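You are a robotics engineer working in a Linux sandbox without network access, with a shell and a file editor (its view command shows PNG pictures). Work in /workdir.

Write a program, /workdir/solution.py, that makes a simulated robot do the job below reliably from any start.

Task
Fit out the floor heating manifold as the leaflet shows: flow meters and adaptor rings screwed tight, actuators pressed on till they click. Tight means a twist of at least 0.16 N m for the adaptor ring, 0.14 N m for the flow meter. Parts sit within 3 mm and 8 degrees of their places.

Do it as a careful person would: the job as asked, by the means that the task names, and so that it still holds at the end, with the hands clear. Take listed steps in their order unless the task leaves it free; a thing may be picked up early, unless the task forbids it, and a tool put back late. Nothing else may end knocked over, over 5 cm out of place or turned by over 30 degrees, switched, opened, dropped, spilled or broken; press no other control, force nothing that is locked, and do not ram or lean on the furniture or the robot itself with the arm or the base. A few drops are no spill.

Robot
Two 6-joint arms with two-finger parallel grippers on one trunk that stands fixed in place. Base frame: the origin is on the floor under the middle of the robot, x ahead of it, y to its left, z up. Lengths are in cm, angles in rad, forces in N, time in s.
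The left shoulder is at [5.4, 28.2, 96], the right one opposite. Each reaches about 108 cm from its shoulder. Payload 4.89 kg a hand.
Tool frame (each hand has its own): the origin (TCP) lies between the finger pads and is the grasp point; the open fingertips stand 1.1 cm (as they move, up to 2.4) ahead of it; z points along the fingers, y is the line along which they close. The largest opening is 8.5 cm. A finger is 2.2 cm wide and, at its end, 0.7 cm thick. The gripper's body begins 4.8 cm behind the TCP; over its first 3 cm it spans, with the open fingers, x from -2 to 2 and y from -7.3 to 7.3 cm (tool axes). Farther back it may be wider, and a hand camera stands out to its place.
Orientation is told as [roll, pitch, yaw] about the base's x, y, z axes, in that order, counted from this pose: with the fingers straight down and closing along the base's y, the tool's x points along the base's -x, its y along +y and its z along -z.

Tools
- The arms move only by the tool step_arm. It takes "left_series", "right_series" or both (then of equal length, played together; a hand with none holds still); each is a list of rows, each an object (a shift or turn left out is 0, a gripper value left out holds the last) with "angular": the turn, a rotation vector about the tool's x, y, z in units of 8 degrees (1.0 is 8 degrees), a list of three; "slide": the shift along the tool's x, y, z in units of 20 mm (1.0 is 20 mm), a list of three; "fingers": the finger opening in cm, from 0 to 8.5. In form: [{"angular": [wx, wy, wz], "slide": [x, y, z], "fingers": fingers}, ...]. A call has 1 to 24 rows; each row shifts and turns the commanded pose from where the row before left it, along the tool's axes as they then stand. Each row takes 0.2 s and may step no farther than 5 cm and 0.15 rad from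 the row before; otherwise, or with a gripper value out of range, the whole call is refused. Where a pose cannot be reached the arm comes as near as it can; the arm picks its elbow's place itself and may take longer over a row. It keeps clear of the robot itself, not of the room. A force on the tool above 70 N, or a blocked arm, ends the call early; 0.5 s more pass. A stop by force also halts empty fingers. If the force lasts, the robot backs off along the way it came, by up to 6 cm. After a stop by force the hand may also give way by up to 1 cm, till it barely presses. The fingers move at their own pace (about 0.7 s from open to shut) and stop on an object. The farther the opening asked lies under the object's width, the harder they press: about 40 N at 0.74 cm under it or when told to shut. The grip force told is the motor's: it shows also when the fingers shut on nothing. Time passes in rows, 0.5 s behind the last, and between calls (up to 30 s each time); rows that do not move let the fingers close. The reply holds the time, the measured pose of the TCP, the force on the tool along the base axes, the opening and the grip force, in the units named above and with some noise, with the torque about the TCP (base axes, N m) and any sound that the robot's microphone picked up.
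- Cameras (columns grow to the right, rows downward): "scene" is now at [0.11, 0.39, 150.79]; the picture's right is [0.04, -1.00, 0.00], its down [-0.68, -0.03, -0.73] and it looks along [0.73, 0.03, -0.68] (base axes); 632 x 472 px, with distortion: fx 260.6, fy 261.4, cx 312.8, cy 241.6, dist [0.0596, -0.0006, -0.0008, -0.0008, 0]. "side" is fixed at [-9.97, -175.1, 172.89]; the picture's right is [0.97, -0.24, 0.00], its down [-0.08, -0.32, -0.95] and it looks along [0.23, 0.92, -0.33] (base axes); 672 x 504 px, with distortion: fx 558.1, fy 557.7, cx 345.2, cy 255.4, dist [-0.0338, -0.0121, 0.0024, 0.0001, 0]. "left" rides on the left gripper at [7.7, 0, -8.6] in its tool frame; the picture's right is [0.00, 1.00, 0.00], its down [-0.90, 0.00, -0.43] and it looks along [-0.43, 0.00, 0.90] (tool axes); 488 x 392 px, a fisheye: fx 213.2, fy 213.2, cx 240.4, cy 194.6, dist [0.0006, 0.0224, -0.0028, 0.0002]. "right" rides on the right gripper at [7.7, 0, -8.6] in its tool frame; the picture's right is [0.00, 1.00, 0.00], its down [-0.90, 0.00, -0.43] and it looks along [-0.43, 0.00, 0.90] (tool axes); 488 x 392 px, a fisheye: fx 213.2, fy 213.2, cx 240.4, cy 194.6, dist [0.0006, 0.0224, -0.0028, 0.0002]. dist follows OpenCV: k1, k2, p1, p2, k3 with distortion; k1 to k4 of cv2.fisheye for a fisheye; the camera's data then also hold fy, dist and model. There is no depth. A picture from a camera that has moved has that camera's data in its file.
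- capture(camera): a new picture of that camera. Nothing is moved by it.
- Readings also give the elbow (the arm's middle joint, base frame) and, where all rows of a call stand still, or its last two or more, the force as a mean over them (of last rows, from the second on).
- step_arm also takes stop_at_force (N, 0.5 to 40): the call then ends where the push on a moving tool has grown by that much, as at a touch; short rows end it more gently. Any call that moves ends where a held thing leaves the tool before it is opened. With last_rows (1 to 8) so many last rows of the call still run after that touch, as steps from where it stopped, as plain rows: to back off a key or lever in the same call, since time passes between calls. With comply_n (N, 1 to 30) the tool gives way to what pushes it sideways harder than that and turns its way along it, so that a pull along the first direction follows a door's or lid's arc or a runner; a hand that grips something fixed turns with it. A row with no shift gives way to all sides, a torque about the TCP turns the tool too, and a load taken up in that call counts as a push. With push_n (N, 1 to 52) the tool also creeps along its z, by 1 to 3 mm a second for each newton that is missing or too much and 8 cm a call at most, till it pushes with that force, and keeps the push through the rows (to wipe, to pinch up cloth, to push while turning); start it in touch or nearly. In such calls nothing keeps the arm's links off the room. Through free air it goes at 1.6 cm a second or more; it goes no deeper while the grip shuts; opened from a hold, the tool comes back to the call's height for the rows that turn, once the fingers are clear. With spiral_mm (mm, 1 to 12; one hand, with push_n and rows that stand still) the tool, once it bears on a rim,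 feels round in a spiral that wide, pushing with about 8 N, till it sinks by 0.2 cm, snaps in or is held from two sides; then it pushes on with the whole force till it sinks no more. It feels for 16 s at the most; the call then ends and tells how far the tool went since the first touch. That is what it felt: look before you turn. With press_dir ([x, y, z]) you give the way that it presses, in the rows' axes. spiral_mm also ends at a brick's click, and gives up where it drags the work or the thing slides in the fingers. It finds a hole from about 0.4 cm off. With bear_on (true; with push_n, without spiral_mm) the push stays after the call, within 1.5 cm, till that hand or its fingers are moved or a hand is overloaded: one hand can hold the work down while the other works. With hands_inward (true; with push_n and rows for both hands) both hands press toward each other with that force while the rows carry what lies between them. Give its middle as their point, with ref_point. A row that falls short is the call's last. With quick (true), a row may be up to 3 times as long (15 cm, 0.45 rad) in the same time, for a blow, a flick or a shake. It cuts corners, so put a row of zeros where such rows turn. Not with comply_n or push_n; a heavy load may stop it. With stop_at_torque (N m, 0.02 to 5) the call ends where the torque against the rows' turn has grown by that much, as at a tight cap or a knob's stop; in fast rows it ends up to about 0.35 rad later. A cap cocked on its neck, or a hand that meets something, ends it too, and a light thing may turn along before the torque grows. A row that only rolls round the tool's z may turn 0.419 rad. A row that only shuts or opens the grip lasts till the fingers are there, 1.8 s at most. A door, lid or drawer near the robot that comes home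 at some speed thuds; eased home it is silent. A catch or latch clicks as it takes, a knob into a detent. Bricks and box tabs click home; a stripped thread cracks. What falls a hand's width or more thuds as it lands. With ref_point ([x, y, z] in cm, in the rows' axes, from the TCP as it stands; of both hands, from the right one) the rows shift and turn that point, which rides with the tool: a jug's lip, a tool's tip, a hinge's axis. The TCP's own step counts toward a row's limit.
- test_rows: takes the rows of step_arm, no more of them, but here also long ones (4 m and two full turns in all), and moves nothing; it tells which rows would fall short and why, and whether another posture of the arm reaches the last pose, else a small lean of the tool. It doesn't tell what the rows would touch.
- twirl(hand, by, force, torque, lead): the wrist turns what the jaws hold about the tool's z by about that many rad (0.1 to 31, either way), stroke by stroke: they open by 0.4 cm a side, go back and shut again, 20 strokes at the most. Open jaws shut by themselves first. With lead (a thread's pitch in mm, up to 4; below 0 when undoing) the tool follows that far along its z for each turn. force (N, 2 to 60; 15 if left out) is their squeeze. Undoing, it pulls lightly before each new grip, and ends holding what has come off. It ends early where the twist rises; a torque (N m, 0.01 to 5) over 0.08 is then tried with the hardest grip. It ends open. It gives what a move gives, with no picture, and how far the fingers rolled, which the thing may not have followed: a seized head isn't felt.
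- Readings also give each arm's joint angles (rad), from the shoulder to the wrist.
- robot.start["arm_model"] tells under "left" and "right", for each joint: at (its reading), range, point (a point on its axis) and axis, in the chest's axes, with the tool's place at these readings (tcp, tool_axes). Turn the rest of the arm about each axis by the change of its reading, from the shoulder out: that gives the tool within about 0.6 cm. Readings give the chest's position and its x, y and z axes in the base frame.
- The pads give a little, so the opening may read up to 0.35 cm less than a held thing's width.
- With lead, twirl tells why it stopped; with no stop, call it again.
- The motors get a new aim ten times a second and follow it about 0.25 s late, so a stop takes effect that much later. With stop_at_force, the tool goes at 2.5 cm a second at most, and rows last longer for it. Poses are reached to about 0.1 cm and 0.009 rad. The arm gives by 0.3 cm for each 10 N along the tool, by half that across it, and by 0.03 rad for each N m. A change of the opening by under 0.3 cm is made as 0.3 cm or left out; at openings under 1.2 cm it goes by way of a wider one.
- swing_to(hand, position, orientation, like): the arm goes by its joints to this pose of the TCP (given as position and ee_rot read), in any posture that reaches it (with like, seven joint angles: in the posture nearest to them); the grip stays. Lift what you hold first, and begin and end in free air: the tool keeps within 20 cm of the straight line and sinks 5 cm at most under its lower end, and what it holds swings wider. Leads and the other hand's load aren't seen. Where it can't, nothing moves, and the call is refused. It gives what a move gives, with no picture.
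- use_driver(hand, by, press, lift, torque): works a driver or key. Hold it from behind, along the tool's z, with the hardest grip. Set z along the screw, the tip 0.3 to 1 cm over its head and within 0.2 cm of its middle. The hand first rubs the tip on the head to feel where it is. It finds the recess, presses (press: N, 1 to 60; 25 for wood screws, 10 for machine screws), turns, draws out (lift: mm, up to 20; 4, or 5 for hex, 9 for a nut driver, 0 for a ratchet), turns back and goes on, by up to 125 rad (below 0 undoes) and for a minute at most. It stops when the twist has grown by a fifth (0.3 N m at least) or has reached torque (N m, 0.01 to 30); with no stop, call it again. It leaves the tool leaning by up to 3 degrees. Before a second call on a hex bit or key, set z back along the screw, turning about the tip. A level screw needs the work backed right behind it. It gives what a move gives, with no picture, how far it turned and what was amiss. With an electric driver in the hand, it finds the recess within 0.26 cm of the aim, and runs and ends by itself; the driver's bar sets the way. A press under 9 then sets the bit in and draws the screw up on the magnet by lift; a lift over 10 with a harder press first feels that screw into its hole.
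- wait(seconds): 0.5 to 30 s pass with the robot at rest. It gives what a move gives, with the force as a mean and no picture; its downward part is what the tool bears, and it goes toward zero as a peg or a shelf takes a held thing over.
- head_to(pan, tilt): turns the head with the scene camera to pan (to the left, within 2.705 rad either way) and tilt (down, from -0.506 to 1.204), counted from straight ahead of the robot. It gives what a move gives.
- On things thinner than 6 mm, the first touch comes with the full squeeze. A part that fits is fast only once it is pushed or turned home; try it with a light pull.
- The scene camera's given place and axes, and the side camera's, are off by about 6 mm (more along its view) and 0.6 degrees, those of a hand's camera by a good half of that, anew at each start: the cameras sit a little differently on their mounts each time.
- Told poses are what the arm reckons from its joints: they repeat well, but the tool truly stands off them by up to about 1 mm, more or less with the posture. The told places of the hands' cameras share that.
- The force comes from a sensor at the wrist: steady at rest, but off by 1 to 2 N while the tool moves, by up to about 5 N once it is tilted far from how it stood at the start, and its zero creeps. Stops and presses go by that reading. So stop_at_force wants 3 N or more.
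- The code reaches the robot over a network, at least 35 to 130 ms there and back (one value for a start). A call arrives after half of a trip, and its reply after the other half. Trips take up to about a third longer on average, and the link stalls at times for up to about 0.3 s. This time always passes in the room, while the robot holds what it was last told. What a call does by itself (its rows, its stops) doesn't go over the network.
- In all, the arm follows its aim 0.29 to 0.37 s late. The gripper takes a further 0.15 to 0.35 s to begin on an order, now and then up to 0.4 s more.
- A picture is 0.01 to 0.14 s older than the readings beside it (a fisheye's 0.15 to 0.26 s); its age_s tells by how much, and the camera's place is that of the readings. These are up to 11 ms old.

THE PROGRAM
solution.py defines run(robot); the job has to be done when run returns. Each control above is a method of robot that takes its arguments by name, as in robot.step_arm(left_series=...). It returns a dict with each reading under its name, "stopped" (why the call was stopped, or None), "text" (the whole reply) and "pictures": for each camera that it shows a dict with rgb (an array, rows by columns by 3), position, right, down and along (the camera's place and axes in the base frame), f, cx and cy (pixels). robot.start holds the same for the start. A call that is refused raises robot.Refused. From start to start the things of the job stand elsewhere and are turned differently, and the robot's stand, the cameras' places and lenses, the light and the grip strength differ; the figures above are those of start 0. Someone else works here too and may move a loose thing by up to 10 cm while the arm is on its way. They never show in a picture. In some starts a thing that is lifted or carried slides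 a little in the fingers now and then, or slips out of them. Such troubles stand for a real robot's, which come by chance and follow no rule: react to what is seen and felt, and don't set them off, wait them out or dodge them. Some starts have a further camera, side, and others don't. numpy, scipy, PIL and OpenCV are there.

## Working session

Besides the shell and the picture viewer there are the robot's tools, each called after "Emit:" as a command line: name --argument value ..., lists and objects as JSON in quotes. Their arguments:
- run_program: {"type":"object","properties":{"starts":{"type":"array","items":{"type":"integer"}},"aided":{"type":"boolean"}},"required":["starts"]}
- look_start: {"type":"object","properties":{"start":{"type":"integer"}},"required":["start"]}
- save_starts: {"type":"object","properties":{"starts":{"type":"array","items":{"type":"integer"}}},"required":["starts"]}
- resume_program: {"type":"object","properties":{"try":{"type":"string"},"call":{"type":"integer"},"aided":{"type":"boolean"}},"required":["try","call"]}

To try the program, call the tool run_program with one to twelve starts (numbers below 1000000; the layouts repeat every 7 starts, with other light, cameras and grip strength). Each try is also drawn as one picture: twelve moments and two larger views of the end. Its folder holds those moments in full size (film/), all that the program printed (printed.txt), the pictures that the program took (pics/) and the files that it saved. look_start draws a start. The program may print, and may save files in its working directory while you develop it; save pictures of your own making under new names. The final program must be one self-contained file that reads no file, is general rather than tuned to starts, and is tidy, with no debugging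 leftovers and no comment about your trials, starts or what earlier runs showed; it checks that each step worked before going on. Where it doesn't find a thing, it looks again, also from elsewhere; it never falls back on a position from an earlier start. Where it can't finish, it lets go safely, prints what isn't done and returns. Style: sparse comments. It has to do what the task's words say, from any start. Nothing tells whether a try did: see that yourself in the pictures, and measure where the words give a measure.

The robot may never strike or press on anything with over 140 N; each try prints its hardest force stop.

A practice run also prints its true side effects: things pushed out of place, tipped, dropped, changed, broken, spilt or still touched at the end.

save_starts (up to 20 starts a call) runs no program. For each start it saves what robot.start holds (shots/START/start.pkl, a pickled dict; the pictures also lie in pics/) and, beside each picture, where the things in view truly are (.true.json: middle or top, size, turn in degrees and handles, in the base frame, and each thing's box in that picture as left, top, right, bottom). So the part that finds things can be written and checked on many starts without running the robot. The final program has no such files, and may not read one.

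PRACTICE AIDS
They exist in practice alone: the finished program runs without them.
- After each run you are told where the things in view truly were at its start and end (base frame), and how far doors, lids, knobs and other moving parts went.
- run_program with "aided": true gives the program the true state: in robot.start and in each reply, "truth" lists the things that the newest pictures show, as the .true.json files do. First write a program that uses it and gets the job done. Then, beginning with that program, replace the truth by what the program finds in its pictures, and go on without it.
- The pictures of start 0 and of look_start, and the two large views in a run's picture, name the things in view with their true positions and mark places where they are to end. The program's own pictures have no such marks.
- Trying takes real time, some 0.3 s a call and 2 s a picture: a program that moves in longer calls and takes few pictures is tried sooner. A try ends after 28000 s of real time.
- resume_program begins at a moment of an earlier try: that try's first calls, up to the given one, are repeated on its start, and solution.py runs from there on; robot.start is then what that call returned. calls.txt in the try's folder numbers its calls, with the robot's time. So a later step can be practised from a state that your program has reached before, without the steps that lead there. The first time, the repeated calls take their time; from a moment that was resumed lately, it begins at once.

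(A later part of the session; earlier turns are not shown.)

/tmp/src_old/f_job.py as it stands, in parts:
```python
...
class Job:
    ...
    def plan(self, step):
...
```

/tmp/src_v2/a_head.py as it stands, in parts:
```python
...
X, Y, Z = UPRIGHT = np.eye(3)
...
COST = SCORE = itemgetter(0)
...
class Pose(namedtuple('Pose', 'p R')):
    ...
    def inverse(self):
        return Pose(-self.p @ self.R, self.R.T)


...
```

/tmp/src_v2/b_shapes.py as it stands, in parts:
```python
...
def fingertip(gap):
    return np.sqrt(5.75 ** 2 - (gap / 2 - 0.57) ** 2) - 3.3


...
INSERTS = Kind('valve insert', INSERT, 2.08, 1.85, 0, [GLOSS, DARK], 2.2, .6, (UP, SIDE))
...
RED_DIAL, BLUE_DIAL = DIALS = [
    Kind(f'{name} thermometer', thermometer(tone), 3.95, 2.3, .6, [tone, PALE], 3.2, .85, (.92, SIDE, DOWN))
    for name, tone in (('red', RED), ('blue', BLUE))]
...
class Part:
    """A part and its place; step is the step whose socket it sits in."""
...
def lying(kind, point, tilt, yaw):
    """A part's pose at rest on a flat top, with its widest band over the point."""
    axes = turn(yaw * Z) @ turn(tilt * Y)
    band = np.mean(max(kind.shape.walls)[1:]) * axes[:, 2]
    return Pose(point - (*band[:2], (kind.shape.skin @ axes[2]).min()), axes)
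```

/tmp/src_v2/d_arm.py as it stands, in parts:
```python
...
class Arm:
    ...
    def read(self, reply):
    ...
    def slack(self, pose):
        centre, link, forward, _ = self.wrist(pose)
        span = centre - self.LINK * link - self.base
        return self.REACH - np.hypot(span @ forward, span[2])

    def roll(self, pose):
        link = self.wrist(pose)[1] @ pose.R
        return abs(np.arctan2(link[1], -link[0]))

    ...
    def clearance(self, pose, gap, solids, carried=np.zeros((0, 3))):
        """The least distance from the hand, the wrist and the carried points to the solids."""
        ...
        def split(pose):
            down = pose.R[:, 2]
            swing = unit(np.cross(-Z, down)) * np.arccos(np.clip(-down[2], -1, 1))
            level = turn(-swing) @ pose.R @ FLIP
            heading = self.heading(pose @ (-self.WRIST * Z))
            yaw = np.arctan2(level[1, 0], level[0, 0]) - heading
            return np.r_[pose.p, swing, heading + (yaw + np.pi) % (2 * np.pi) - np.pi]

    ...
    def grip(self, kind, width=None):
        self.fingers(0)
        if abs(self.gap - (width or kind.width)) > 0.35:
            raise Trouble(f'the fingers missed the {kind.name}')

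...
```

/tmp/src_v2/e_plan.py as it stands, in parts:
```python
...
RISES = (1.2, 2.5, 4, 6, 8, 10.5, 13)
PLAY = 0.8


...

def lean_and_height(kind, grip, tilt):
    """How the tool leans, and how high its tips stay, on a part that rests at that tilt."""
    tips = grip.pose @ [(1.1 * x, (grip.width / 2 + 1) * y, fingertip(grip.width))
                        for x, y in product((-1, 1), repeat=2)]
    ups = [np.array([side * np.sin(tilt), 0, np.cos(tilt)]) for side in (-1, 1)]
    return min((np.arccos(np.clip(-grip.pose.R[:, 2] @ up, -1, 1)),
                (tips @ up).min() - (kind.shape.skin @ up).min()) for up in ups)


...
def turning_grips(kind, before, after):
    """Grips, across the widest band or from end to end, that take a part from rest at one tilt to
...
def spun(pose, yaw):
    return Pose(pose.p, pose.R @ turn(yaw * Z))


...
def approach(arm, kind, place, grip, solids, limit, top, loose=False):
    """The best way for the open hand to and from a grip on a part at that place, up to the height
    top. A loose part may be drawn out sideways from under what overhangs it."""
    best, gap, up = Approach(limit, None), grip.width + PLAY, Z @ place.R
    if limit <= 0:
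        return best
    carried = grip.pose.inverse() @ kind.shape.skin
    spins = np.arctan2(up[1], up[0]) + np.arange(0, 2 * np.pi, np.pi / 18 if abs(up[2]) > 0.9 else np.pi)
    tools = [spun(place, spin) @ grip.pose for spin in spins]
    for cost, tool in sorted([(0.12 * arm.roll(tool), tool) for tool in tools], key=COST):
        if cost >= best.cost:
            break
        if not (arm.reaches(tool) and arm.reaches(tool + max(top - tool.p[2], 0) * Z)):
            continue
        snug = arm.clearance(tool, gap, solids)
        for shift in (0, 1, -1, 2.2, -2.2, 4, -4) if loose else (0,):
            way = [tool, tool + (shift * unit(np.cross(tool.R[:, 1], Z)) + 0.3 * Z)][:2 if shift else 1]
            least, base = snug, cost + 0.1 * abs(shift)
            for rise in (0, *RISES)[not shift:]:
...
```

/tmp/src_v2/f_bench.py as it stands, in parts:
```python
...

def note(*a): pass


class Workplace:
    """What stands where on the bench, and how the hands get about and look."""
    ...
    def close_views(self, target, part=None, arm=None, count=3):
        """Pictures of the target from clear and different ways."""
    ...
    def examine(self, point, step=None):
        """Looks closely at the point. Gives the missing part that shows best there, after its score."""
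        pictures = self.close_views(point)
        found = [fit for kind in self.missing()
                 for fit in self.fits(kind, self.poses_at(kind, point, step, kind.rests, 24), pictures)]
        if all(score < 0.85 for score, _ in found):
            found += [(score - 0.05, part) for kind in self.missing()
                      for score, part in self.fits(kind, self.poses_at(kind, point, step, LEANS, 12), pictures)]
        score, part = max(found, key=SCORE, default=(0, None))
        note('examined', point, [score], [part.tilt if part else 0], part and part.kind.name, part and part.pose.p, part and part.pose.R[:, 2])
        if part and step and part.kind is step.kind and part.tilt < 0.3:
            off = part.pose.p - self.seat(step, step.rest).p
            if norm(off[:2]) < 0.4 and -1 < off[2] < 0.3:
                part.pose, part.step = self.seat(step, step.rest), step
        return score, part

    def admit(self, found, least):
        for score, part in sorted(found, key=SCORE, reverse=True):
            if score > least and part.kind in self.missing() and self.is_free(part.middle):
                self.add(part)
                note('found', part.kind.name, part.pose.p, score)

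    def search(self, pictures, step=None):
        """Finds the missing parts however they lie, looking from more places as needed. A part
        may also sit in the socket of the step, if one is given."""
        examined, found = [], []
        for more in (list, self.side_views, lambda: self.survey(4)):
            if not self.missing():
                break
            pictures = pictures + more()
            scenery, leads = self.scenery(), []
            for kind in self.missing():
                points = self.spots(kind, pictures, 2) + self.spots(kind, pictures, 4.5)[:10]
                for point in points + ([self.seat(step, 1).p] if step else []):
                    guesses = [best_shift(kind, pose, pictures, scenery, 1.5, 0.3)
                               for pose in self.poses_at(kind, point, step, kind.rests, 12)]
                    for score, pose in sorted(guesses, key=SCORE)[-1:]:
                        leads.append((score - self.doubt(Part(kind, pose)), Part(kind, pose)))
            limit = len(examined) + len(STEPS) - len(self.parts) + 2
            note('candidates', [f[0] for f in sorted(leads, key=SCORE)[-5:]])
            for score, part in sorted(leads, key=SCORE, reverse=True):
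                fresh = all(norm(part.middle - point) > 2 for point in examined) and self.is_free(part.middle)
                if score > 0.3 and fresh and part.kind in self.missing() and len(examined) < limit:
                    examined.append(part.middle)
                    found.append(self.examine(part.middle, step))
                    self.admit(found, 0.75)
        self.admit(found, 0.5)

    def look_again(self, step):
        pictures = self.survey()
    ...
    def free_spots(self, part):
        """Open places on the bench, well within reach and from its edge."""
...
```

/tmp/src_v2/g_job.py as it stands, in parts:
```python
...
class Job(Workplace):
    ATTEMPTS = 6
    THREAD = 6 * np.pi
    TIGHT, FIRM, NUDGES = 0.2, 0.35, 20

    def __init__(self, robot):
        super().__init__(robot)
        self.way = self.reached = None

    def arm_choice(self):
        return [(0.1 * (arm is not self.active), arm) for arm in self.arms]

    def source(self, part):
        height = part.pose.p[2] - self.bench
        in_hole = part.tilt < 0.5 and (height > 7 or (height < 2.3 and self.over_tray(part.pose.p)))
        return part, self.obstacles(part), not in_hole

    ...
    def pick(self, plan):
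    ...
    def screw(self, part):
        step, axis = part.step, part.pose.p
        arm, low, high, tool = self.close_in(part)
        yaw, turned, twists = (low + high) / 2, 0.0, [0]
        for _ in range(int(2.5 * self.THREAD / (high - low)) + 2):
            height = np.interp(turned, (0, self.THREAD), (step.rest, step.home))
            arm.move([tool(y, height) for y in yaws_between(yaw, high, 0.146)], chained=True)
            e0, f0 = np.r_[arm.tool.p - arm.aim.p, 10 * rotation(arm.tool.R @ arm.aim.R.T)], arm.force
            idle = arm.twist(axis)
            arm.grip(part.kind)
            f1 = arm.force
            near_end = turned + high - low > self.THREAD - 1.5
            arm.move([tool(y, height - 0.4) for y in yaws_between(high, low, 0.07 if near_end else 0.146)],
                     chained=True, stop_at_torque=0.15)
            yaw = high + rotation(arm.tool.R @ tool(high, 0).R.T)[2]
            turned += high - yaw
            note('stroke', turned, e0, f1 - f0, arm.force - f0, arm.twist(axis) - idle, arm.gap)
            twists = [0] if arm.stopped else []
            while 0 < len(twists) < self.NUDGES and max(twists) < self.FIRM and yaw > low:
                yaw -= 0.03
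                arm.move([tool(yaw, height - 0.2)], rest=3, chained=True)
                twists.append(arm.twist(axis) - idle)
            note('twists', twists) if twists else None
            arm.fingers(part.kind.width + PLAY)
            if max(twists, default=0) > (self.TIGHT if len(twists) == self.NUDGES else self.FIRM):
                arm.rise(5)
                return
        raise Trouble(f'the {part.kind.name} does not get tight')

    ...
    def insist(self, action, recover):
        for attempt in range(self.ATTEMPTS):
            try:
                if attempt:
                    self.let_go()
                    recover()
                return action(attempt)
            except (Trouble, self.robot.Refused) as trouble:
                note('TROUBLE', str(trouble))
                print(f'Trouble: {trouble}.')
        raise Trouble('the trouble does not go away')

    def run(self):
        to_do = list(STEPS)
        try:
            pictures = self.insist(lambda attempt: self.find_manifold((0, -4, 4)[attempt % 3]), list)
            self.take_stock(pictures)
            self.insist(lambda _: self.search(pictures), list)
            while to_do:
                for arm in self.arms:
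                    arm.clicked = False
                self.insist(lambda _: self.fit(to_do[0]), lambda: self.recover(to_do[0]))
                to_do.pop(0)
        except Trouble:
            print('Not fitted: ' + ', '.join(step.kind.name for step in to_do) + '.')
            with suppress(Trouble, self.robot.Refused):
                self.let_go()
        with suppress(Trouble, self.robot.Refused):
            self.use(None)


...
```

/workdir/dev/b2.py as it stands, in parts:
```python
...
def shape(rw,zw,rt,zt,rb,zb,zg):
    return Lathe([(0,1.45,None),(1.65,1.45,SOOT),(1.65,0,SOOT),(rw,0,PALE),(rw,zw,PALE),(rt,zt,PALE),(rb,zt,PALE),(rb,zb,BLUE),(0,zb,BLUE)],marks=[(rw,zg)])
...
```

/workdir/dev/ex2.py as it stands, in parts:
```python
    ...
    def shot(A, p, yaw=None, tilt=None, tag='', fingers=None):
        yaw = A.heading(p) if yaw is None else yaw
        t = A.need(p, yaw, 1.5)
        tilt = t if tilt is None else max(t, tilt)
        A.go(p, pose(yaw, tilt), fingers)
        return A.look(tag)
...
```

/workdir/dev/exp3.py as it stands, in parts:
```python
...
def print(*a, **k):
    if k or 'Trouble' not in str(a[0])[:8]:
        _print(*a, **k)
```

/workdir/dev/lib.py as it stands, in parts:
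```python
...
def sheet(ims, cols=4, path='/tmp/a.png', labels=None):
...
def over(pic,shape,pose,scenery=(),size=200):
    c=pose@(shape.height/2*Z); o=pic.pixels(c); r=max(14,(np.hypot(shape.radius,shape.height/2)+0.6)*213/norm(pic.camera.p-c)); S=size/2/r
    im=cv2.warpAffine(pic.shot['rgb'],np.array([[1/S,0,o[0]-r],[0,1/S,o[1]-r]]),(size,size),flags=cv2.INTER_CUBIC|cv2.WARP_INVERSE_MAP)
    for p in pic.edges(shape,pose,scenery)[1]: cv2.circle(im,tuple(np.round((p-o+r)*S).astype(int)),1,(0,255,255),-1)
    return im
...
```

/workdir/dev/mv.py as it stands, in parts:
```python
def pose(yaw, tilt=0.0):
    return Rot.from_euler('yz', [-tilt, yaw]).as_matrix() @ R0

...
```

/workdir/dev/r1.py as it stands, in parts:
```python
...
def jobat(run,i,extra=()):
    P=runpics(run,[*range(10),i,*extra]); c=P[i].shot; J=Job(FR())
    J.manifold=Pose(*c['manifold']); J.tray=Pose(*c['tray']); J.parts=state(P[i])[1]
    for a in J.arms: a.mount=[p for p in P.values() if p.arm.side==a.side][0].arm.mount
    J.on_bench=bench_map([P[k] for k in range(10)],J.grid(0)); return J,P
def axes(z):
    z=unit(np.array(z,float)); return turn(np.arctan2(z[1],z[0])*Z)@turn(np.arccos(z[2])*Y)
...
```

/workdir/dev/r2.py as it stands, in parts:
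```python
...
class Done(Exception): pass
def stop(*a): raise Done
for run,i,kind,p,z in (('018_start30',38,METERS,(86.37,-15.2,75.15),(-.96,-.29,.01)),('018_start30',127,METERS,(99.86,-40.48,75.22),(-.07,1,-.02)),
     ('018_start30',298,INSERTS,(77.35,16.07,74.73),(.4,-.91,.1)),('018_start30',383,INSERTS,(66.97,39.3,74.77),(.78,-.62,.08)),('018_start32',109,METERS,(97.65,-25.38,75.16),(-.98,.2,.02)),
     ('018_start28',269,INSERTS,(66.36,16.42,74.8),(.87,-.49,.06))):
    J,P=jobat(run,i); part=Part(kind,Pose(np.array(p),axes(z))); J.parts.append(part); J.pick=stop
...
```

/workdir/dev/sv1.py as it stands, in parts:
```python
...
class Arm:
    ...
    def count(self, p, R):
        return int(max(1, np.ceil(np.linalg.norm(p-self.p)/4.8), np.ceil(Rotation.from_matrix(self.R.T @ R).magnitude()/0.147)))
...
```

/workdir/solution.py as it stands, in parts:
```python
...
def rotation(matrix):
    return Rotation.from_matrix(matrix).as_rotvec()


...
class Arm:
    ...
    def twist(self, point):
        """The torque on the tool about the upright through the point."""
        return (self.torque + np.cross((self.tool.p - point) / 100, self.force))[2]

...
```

```bash
cd /workdir; for d in runs/01[2-9]* runs/02*; do [ -f $d/notes.txt ] || continue; n=$(grep -c "slipped\|turned in the fingers" $d/notes.txt); m=$(grep -c "missed the\|no longer where" $d/notes.txt); echo -n "$(basename $d):$n/$m "; done; echo; grep -h -B3 -A5 "slipped" runs/016*/notes.txt runs/018*/notes.txt runs/021*/notes.txt | grep -v "candidates\|missing\|locate" | cut -c1-175
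```

```text
012_start12:0/0 012_start13:0/1 012_start14:0/1 012_start15:0/1 012_start16:2/1 012_start17:1/0 012_start18:0/2 012_start19:0/1 013_start0:0/0 013_start1:0/1 013_start4:0/0 013_start5:0/1 014_start10:0/0 014_start12:0/1 014_start13:0/0 014_start15:0/1 014_start16:0/0 014_start17:0/0 014_start18:0/1 014_start7:0/4 015_start20:7/0 015_start21:7/2 015_start22:7/0 015_start23:7/1 016_start10:0/0 016_start19:0/0 016_start24:2/1 016_start25:0/0 016_start26:0/0 016_start27:0/0 016_start3:2/1 016_start7:0/0 018_start28:0/1 018_start29:0/5 018_start30:0/1 018_start32:1/1 019_start1:0/0 020_start33:0/0 020_start34:1/0 020_start35:0/1 020_start36:1/0 020_start37:0/0 020_start38:0/0 020_start39:0/0 020_start40:0/0 021_start41:0/1 021_start43:2/2 021_start45:1/1 021_start46:0/0 
 735.6 #308 p49 at grip [-0.02  0.08 -0.  ] [0.5 0.4 1. ]
 738.4 #310 p49     [reply] stopped in row 4 (left hand): the held thing left the tool; the commanded pose is now the measured one 
 738.4 #310 p49 TROUBLE the valve insert slipped out of the fingers
 795.0 #336 p62 examined [73.02 28.18 74.96] [0.77 0.78 1.02 1.04] [1.51 1.52 1.44 1.48] valve insert [72.74 29.66 74.81] [ 0.29 -0.95  0.09]
 795.0 #336 p62 found valve insert [72.74 29.66 74.81] 1.04
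 795.0 #336 p62 plan valve insert left 0.01 tilt 0.0 1.0
--
1493.7 #604 p109 at grip [-0.06  0.01  0.02] [-0.4  0.6  1.3]
1499.2 #607 p109     [reply] stopped in row 5 (left hand): the held thing left the tool; the commanded pose is now the measured one heard: thud
1499.2 #607 p109 TROUBLE the actuator slipped out of the fingers
1561.3 #633 p122 examined [98.4  21.   76.57] [0.46 0.45 0.69 1.24] [1.52 1.56 3.14 0.  ] actuator [98.31 21.1  73.98] [0. 0. 1.]
1561.3 #633 p122 found actuator [98.31 21.1  73.98] 1.24
1561.3 #633 p122 plan actuator left 0.3 tilt 0.24 1.0
--
  94.8 #45 p22 at grip [ 0.06  0.03 -0.03] [0.2 0.1 0.8]
  97.7 #47 p22     [reply] stopped in row 4 (right hand): the held thing left the tool; the commanded pose is now the measured one 
  97.7 #47 p22 TROUBLE the flow meter slipped out of the fingers
 100.3 #49 p22     [reply] stopped in row 3 (right hand): the force on the tool changed by as much as was asked; the commanded pose now l 
 163.0 #75 p35 examined [ 92.78 -38.3   78.73] [0.38 0.56 0.56 1.  ] [1.52 0.   0.   0.  ] flow meter [ 92.75 -38.28  75.53] [0. 0. 1.]
 163.0 #75 p35 found flow meter [ 92.75 -38.28  75.53] 1.0
--
 488.2 #205 p43 plan flow meter right 0.54 tilt 0.36 1.0
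 502.1 #210 p44 at grip [ 0.05 -0.05 -0.08] [ 0.1 -1.2  1.5]
 505.4 #212 p44 TROUBLE the flow meter slipped out of the fingers
 508.6 #214 p44     [reply] stopped in row 6 (right hand): the force on the tool changed by as much as was asked; the commanded pose now l 
 570.3 #239 p57 examined [ 93.7  -27.32  78.73] [0.42 0.54 0.54 1.01] [1.52 0.   0.   0.  ] flow meter [ 93.55 -27.36  75.53] [0. 0. 1.]
 570.3 #239 p57 found flow meter [ 93.55 -27.36  75.53] 1.01
--
2304.9 #850 p299 at grip [ 0.03  0.04 -0.02] [2.3 0.9 0.2]
2309.5 #853 p299     [reply] stopped in row 4 (left hand): the held thing left the tool; the commanded pose is now the measured one 
2309.5 #853 p299 TROUBLE the valve insert slipped out of the fingers
2369.8 #879 p312 examined [74.46 28.5  74.92] [0.71 0.88 0.7  0.89] [1.66 1.46 1.65 1.46] valve insert [73.96 27.28 74.73] [0.28 0.95 0.11]
2369.8 #879 p312     TRUE [ 0.03 -0.11  0.1 ] tilt 84 yaw -158.0
2369.8 #879 p312 found valve insert [73.96 27.28 74.73] 0.89
--
1436.0 #595 p152 at grip [ 0.04 -0.    0.04] [ 0.7 -0.4  0.1]
1441.3 #598 p152     [reply] stopped in row 5 (right hand): the held thing left the tool; the commanded pose is now the measured one 
1441.3 #598 p152 TROUBLE the locking collar slipped out of the fingers
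1442.8 #599 p152     [reply] None heard: thud, thud
1568.5 #649 p174 examined [ 78.9 -20.5  75.6] [0.26] [1.6] locking collar [ 79.22 -22.31  78.26] [-0.99  0.15 -0.03]
--
2358.8 #981 p307 at grip [-0.08  0.07 -0.  ] [0.7 0.7 1.1]
2364.0 #984 p307     [reply] stopped in row 8 (left hand): the held thing left the tool; the commanded pose is now the measured one heard: thud
2364.0 #984 p307 TROUBLE the valve insert slipped out of the fingers
2420.5 #1010 p320 examined [80.7  24.3  75.46] [0.11] [1.71] valve insert [78.56 23.8  75.27] [ 0.01  0.99 -0.14]
2420.5 #1010 p320     TRUE [  0.93 -16.79   8.44] tilt 0 yaw -124.0
2443.4 #1018 p323 examined [82.2  17.7  75.46] [0.53] [0.43] valve insert [81.33 17.37 73.97] [ 0.26 -0.33  0.91]
--
4288.6 #1683 p493 at grip [-0.03  0.01  0.02] [-1.8  0.4  1.5]
4296.2 #1686 p493     [reply] stopped in row 16 (left hand): the held thing left the tool; the commanded pose is now the measured one heard: thud
4296.2 #1686 p493 TROUBLE the actuator slipped out of the fingers
4366.6 #1712 p506 examined [92.9  57.65 76.14] [1.08] [1.61] actuator [92.47 59.92 76.33] [ 0.12 -0.99 -0.04]
4366.6 #1712 p506     TRUE [ 0.01 -0.05 -0.02] tilt 90 yaw -172.0
4366.6 #1712 p506 found actuator [92.47 59.92 76.33] 1.08
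```

```bash
cd /workdir; cat > dev/r3.py <<'EOF'
exec(open('/workdir/dev/r1.py').read().split("if __name__")[0])
def note(*a): print('   ',*[np.round(x,2) if not isinstance(x,(str,type(None))) else x for x in a])
J,P=jobat('021_start41',532,(530,531)); kind=BLUE_DIAL
part=Part(kind,Pose(np.array((94.3,-19.29,76.77)),axes((.67,.41,.62)))); J.parts.append(part)
print(J.source(part)[2], J.tray.inverse()@part.pose.p, (part.pose@kind.shape.skin)[:,2].min())
_,sol,loose=J.source(part)
for tilt in kind.rests:
    G=turning_grips(kind,part.tilt,tilt); print(tilt,len(G))
    for arm in J.arms:
        c=[approach(arm,kind,part.pose,g,sol,9,84,loose).cost+g.cost for g in G]; print('     pick',arm.side,np.sort(c)[:3])
        goals=[lying(kind,s,tilt,y) for s in J.free_spots(part)[:1] for y in ((np.pi,np.pi/2,-np.pi/2) if tilt else (0,))]
        c=[approach(arm,kind,goal,g,sol,9,84).cost for g in G for goal in goals]; print('     put',arm.side,np.sort(c)[:3])
for g in turning_grips(kind,part.tilt,.92)[::3]:
    for spin in (0,np.pi):
        up=Z@part.pose.R; t=spun(part.pose,np.arctan2(up[1],up[0])+spin)@g.pose
        if t.R[2,2]<-.4: print(g.width,t.R[:,2].round(2),[(round(a.slack(t),1),round(a.roll(t),2),round(a.clearance(t,g.width+.8,sol),2)) for a in J.arms])
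sheet([over(P[i],kind.shape,part.pose,(),300) for i in (530,531,532)]+[cv2.resize(P[i].shot['rgb'],(300,240)) for i in (530,531,532)],3)
EOF
python dev/r3.py | sed 's/np.float64//g'
```

```text
True [-0.58  3.97  2.84] 76.51591273640443
0.92 93
     pick right [9.24 9.24 9.24]
     put right [0.01 0.01 0.01]
     pick left [9.24 9.24 9.24]
     put left [0.07 0.07 0.07]
1.5707963267948966 72
     pick right [9.63 9.63 9.63]
     put right [0.01 0.01 0.01]
     pick left [9.63 9.63 9.63]
     put left [0.07 0.07 0.08]
3.141592653589793 0
     pick right []
     put right []
     pick left []
     put left []
3.95 [ 0.74  0.45 -0.5 ] [((15.3), (2.83), (-0.49)), ((-10.4), (2.22), (-2.76))]
3.95 [ 0.68  0.41 -0.61] [((15.4), (2.78), (-0.54)), ((-10.0), (2.15), (-0.54))]
3.95 [ 0.6   0.37 -0.71] [((14.6), (2.74), (-0.59)), ((-10.1), (2.11), (-0.59))]
3.95 [ 0.52  0.32 -0.79] [((13.1), (2.71), (-0.7)), ((-10.6), (2.09), (-0.7))]
3.95 [ 0.43  0.26 -0.86] [((11.0), (2.7), (-0.79)), ((-11.3), (2.08), (-0.79))]
3.95 [ 0.33  0.2  -0.92] [((8.5), (2.69), (-0.86)), ((-12.2), (2.08), (-0.86))]
3.95 [ 0.23  0.14 -0.96] [((5.6), (2.69), (-0.96)), ((-13.4), (2.09), (-0.96))]
3.95 [ 0.12  0.07 -0.99] [((2.5), (2.69), (-0.87)), ((-14.7), (2.1), (-0.87))]
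3.95 [ 0.01  0.   -1.  ] [((-0.8), (2.71), (-0.66)), ((-16.1), (2.13), (-0.66))]
3.95 [-0.1  -0.06 -0.99] [((-4.1), (2.72), (-0.17)), ((-17.5), (2.16), (-0.17))]
3.95 [-0.21 -0.13 -0.97] [((-7.5), (2.75), (0.35)), ((-19.1), (2.19), (0.35))]
3.95 [-0.32 -0.19 -0.93] [((-10.9), (2.77), (0.87)), ((-20.8), (2.24), (0.87))]
3.95 [-0.42 -0.26 -0.87] [((-14.3), (2.8), (1.08)), ((-22.5), (2.29), (1.08))]
3.95 [-0.51 -0.31 -0.8 ] [((-17.5), (2.84), (1.02)), ((-24.3), (2.35), (1.02))]
3.95 [-0.6  -0.36 -0.72] [((-20.7), (2.87), (0.99)), ((-26.1), (2.42), (0.99))]
3.95 [-0.73 -0.45 -0.51] [((-26.5), (0.19), (0.99)), ((-30.0), (0.54), (0.99))]
3.95 [-0.67 -0.41 -0.62] [((-23.7), (2.91), (0.97)), ((-28.0), (2.51), (0.97))]
3.95 [-0.67 -0.41 -0.62] [((-23.7), (0.23), (0.97)), ((-28.0), (0.63), (0.97))]
3.95 [-0.73 -0.45 -0.51] [((-26.5), (2.95), (0.99)), ((-30.0), (2.61), (0.99))]
3.95 [-0.6  -0.36 -0.72] [((-20.7), (0.27), (0.99)), ((-26.1), (0.72), (0.99))]
3.95 [-0.51 -0.31 -0.8 ] [((-17.5), (0.31), (1.02)), ((-24.3), (0.79), (1.02))]
3.95 [-0.42 -0.26 -0.87] [((-14.3), (0.34), (1.08)), ((-22.5), (0.85), (1.08))]
3.95 [-0.32 -0.19 -0.93] [((-10.9), (0.37), (0.87)), ((-20.8), (0.91), (0.87))]
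3.95 [-0.21 -0.13 -0.97] [((-7.5), (0.4), (0.35)), ((-19.1), (0.95), (0.35))]
3.95 [-0.1  -0.06 -0.99] [((-4.1), (0.42), (-0.17)), ((-17.5), (0.99), (-0.17))]
3.95 [ 0.01  0.   -1.  ] [((-0.8), (0.44), (-0.66)), ((-16.1), (1.02), (-0.66))]
3.95 [ 0.12  0.07 -0.99] [((2.5), (0.45), (-0.87)), ((-14.7), (1.04), (-0.87))]
3.95 [ 0.23  0.14 -0.96] [((5.6), (0.45), (-0.96)), ((-13.4), (1.05), (-0.96))]
3.95 [ 0.33  0.2  -0.92] [((8.5), (0.45), (-0.86)), ((-12.2), (1.06), (-0.86))]
3.95 [ 0.43  0.26 -0.86] [((11.0), (0.45), (-0.79)), ((-11.3), (1.06), (-0.79))]
3.95 [ 0.52  0.32 -0.79] [((13.1), (0.43), (-0.7)), ((-10.6), (1.06), (-0.7))]
3.95 [ 0.6   0.37 -0.71] [((14.6), (0.4), (-0.59)), ((-10.1), (1.03), (-0.59))]
3.95 [ 0.68  0.41 -0.61] [((15.4), (0.36), (-0.54)), ((-10.0), (0.99), (-0.54))]
3.95 [ 0.74  0.45 -0.5 ] [((15.3), (0.31), (-0.49)), ((-10.4), (0.92), (-2.76))]
```

View /tmp/a.png

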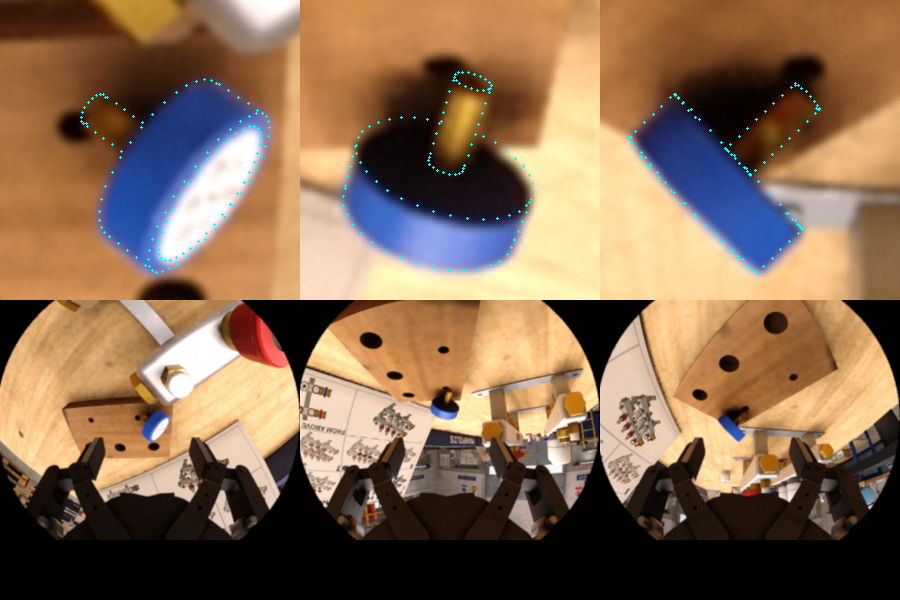

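```bash
cd /workdir; python - <<'EOF'
import re
p='src/e_plan.py'; s=open(p).read()
old=s[s.index("    spins = np.arctan2(up[1], up[0])"):s.index("        if cost >= best.cost:")]
new='''    if abs(up[2]) > 0.9:
        spins = [(0, spin) for spin in np.arange(0, 2 * np.pi, np.pi / 18)]
    else:
        spins = [(1.5 * abs(slant), slant + half) for slant in SLANTS[:None if loose else 1] for half in (0, np.pi)]
    tools = [(cost, spun(place, np.arctan2(up[1], up[0]) + spin) @ grip.pose) for cost, spin in spins]
    floor = (place @ kind.shape.skin)[:, 2].min() + 0.2
    tools = [(cost + 0.12 * arm.roll(tool), tool) for cost, tool in tools
             if not cost or (tool @ fingertips(gap))[:, 2].min() > floor]
    for cost, tool in sorted(tools, key=COST):
'''
s=s.replace(old,new)
s=s.replace("PLAY = 0.8\n","SLANTS = (0, .25, -.25, .5, -.5, .8, -.8)\nPLAY = 0.8\n")
old=s[s.index("    tips = grip.pose @ [(1.1"):s.index("    ups = [np.array")]
s=s.replace(old,"    tips = grip.pose @ fingertips(grip.width)\n")
s=s.replace("def lean_and_height(",'''def fingertips(gap):
    return [(1.1 * x, (gap / 2 + 0.75) * y, fingertip(gap)) for x, y in product((-1, 1), repeat=2)]


def lean_and_height(''')
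open(p,'w').write(s)
p='dev/r2.py'; s=open(p).read()
s=s.replace("('018_start28',269,INSERTS,(66.36,16.42,74.8),(.87,-.49,.06))):","('018_start28',269,INSERTS,(66.36,16.42,74.8),(.87,-.49,.06)),('021_start41',532,BLUE_DIAL,(94.3,-19.29,76.77),(.67,.41,.62)),('021_start46',255,INSERTS,(84.1,3.35,74.84),(0,-.98,.14))):")
s=s.replace("def stop(*a): raise Done","def stop(plan): print('    jaws',plan.pick[0].R[:,1].round(2),'z',plan.pick[0].R[:,2].round(2),len(plan.pick)); raise Done")
open(p,'w').write(s)
EOF
python dev/r2.py
```

```text
018_start30 flow meter
    rearrange 1.56 1.57 right 0.99 2.48 0.25 0.01 [ 70.98 -37.    77.22]
    jaws [-0.28  0.93  0.25] z [-0.07  0.24 -0.97] 1
    1.1s
018_start30 flow meter
    rearrange 1.59 1.57 right 1.12 6.4 0.15 0.15 [ 70.78 -40.15  76.61]
    jaws [-0.07  1.   -0.02] z [ 0.15 -0.01 -0.99] 1
    0.9s
018_start30 valve insert
no valve insert can be got at
    2.6s
018_start30 valve insert
    rearrange 1.49 1.57 left 1.05 3 0.08 0.0 [70.6  29.56 76.92]
    jaws [-0.78  0.62 -0.08] z [ 0.06 -0.05 -1.  ] 1
    0.9s
018_start32 flow meter
    rearrange 1.55 1.57 right 1.17 2.48 0.25 0.01 [ 70.98 -43.    77.24]
    jaws [0.2  0.95 0.25] z [ 0.04  0.24 -0.97] 2
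    1.0s
018_start28 valve insert
    rearrange 1.51 1.57 left 0.68 2.08 0.05 0.01 [71.   55.02 76.73]
    jaws [ 0.49  0.87 -0.  ] z [ 0.04 -0.02 -1.  ] 1
    2.1s
021_start41 blue thermometer
    rearrange 0.9 0.92 right 2.46 3.95 1.07 1.03 [ 71.   -32.65  76.83]
    jaws [ 0.64 -0.75 -0.19] z [ 0.6   0.64 -0.48] 1
    2.1s
021_start46 valve insert
    rearrange 1.43 1.57 left 2.77 3 0.21 0.15 [71.49 29.56 77.15]
    jaws [-0.    0.99 -0.14] z [ 0.15 -0.14 -0.98] 1
    2.7s
```

```bash
cd /workdir; grep -h twists runs/020_start3[678]/notes.txt | cut -c1-170; python - <<'EOF'
def sub(p,a,b):
    s=open(p).read(); assert s.count(a)==1,(p,a,s.count(a)); open(p,'w').write(s.replace(a,b))
g='src/g_job.py'; f='src/f_bench.py'
sub(g,"""            e0, f0 = np.r_[arm.tool.p - arm.aim.p, 10 * rotation(arm.tool.R @ arm.aim.R.T)], arm.force
""","")
sub(g,"            f1 = arm.force\n","")
sub(g,"note('stroke', turned, e0, f1 - f0, arm.force - f0, arm.twist(axis) - idle, arm.gap)","note('stroke', turned, arm.twist(axis) - idle, arm.gap)")
sub(g,"note('twists', twists) if twists else None","note('twists', twists or [0])")
sub(g,"TIGHT, FIRM, NUDGES = 0.2, 0.35, 20","TIGHT, FIRM = 0.2, 0.35\n    NUDGE, NUDGES = 0.015, 40")
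sub(g,"yaw -= 0.03","yaw -= self.NUDGE")
sub(g,"        self.way = self.reached = None\n","        self.setbacks = (Trouble, robot.Refused, ValueError)\n        self.way = self.reached = None\n")
sub(g,"except (Trouble, self.robot.Refused) as trouble:","except self.setbacks as trouble:")
s=open(g).read().replace("suppress(Trouble, self.robot.Refused)","suppress(*self.setbacks)"); open(g,'w').write(s)
sub(f,"""        pictures = self.close_views(point)
        found = [fit""","""        pictures = self.close_views(point)
        if not pictures:
            return 0, None
        found = [fit""")
sub(f,"""                    self.admit(found, 0.75)
""","""                    self.admit(found, 0.75)
                    if found[-1][0] < 0.5:
                        self.refuted.append(part)
""")
EOF
cat > dev/build.sh <<'EOF'
#!/bin/bash
cd /workdir
if [ "$1" = final ]; then
  cat src/[a-z]_*.py | python -c "
import sys,re
s=sys.stdin.read().replace('def note(*a): pass\n\n\n','')
sys.stdout.write(re.sub(r'(?m)^ +note\(.*\)\n','',s))" > solution.py
else
  cat src/[a-z]_*.py dev/tail.py $1 > solution.py
fi
python -m py_compile solution.py && wc -l solution.py
EOF
dev/build.sh final; grep -n "note" solution.py; awk 'length>110{print FILENAME":"FNR": "length}' solution.py | wc -l; awk 'length>110{print FNR": "$0}' solution.py; python -m pyflakes solution.py 2>&1 | head
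```

```text
 236.9 #99 p24 twists [0.   0.26 0.24 0.26 0.25 0.26 0.28 0.38]
 389.0 #161 p28 twists [0.   0.18 0.21 0.22 0.22 0.25 0.26 0.25 0.27 0.52]
 532.6 #217 p32 twists [0.   0.15 0.18 0.19 0.22 0.23 0.26 0.25 0.24 0.24 0.57]
 862.5 #364 p57 twists [0.   0.17 0.2  0.22 0.23 0.26 0.27 0.3  0.29 0.29 0.3  0.7 ]
1012.5 #420 p61 twists [0.   0.19 0.21 0.23 0.24 0.26 0.29 0.3  0.3  0.31 0.31 0.6 ]
1159.8 #476 p65 twists [0.   0.19 0.22 0.23 0.25 0.28 0.29 0.3  0.29 0.31 0.3  0.59]
 211.2 #88 p24 twists [0.   0.18]
 231.9 #100 p24 twists [0.   0.2  0.25 0.26 0.28 0.27 0.26 0.26 0.46]
 414.5 #179 p28 twists [0.   0.1  0.11 0.12 0.11 0.16 0.19 0.14 0.26 0.15 0.2  0.29 0.35]
 468.4 #202 p32 twists [ 0.   -0.01]
 541.0 #231 p32 twists [0.   0.03]
 586.8 #251 p32 twists [0.   0.15 0.12 0.16 0.19 0.17 0.21 0.36]
 935.4 #400 p57 twists [0.   0.19 0.18 0.18 0.2  0.21 0.24 0.28 0.29 0.26 0.27 0.29 0.3  0.51]
1086.5 #456 p61 twists [0.   0.2  0.21 0.23 0.25 0.29 0.29 0.32 0.33 0.31 0.33 0.93]
1244.1 #514 p65 twists [0.   0.17 0.19 0.22 0.23 0.26 0.28 0.25 0.25 0.3  0.26 0.19 0.24 0.41]
 233.8 #99 p24 twists [0.   0.2  0.24 0.23 0.25 0.25 0.29 0.25 0.52]
 407.0 #174 p28 twists [0.   0.19 0.24 0.27 0.31 0.28 0.31 0.3  0.3  0.44]
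 579.2 #246 p32 twists [0.   0.3  0.27 0.28 0.3  0.32 0.3  0.34 0.29 0.58]
 919.6 #391 p57 twists [0.   0.12 0.21 0.21 0.23 0.27 0.31 0.29 0.3  0.34 0.97]
1072.2 #448 p61 twists [0.   0.16 0.17 0.2  0.21 0.19 0.25 0.26 0.27 0.26 0.24 0.2  0.45]
1228.6 #508 p65 twists [0.   0.16 0.19 0.22 0.24 0.22 0.24 0.25 0.29 0.29 0.27 0.26 0.26 0.21 0.21 0.37]
1454 solution.py
12
811:         spins = [(1.5 * abs(slant), slant + half) for slant in SLANTS[:None if loose else 1] for half in (0, np.pi)]
946:         right, left = ([{**row, 'fingers': 8.5} for row in rows_through(arm.tool, goal, least=count)[0] + [{}] * 2]
990:                 worth = unhidden(probes, camera.p, scenery).mean() - 0.03 * (norm(target - camera.p) + abs(yaw))
993:             chosen.append(max(options, key=lambda o: o[0] - sum(0.6 * ramp(o[1] @ c[1], 0.6, 1) for c in chosen)))
1031:         points = [p for p in blobs(level, grid, kind.shape.radius) if min(s.distance(p) for s in scenery) > 0.3]
1044:             self.tray = Pose(np.r_[np.mean(dials, 0)[:2], self.bench], np.array([np.cross(along, Z), along, Z]).T)
1050:             found = [(best_shift(kind, Pose(point - kind.band * Z, UPRIGHT), pictures, scenery, 1.4, 0.2), kind)
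1081:                 yield best_shift(kind, part.pose, pictures, scenery, 0.1, 0.1)[0] - odds - self.doubt(part), part
1092:                       for score, part in self.fits(kind, self.poses_at(kind, point, step, LEANS, 12), pictures)]
1143:             x, _ = adjust([0, 0], lambda x: [(p, shape, pose + (*x, 0), scenery) for p in pictures], (2, 1.4), 1)
1167:         scores = likeness(part.kind, self.seat(step, step.home), pictures, self.scenery(part), np.outer(heights, Z))
1267:                 plan = plan_carry(self.arm_choice(), turning_grips(kind, part.tilt, tilt), [self.source(part)],
python3.13: No module named pyflakes
```

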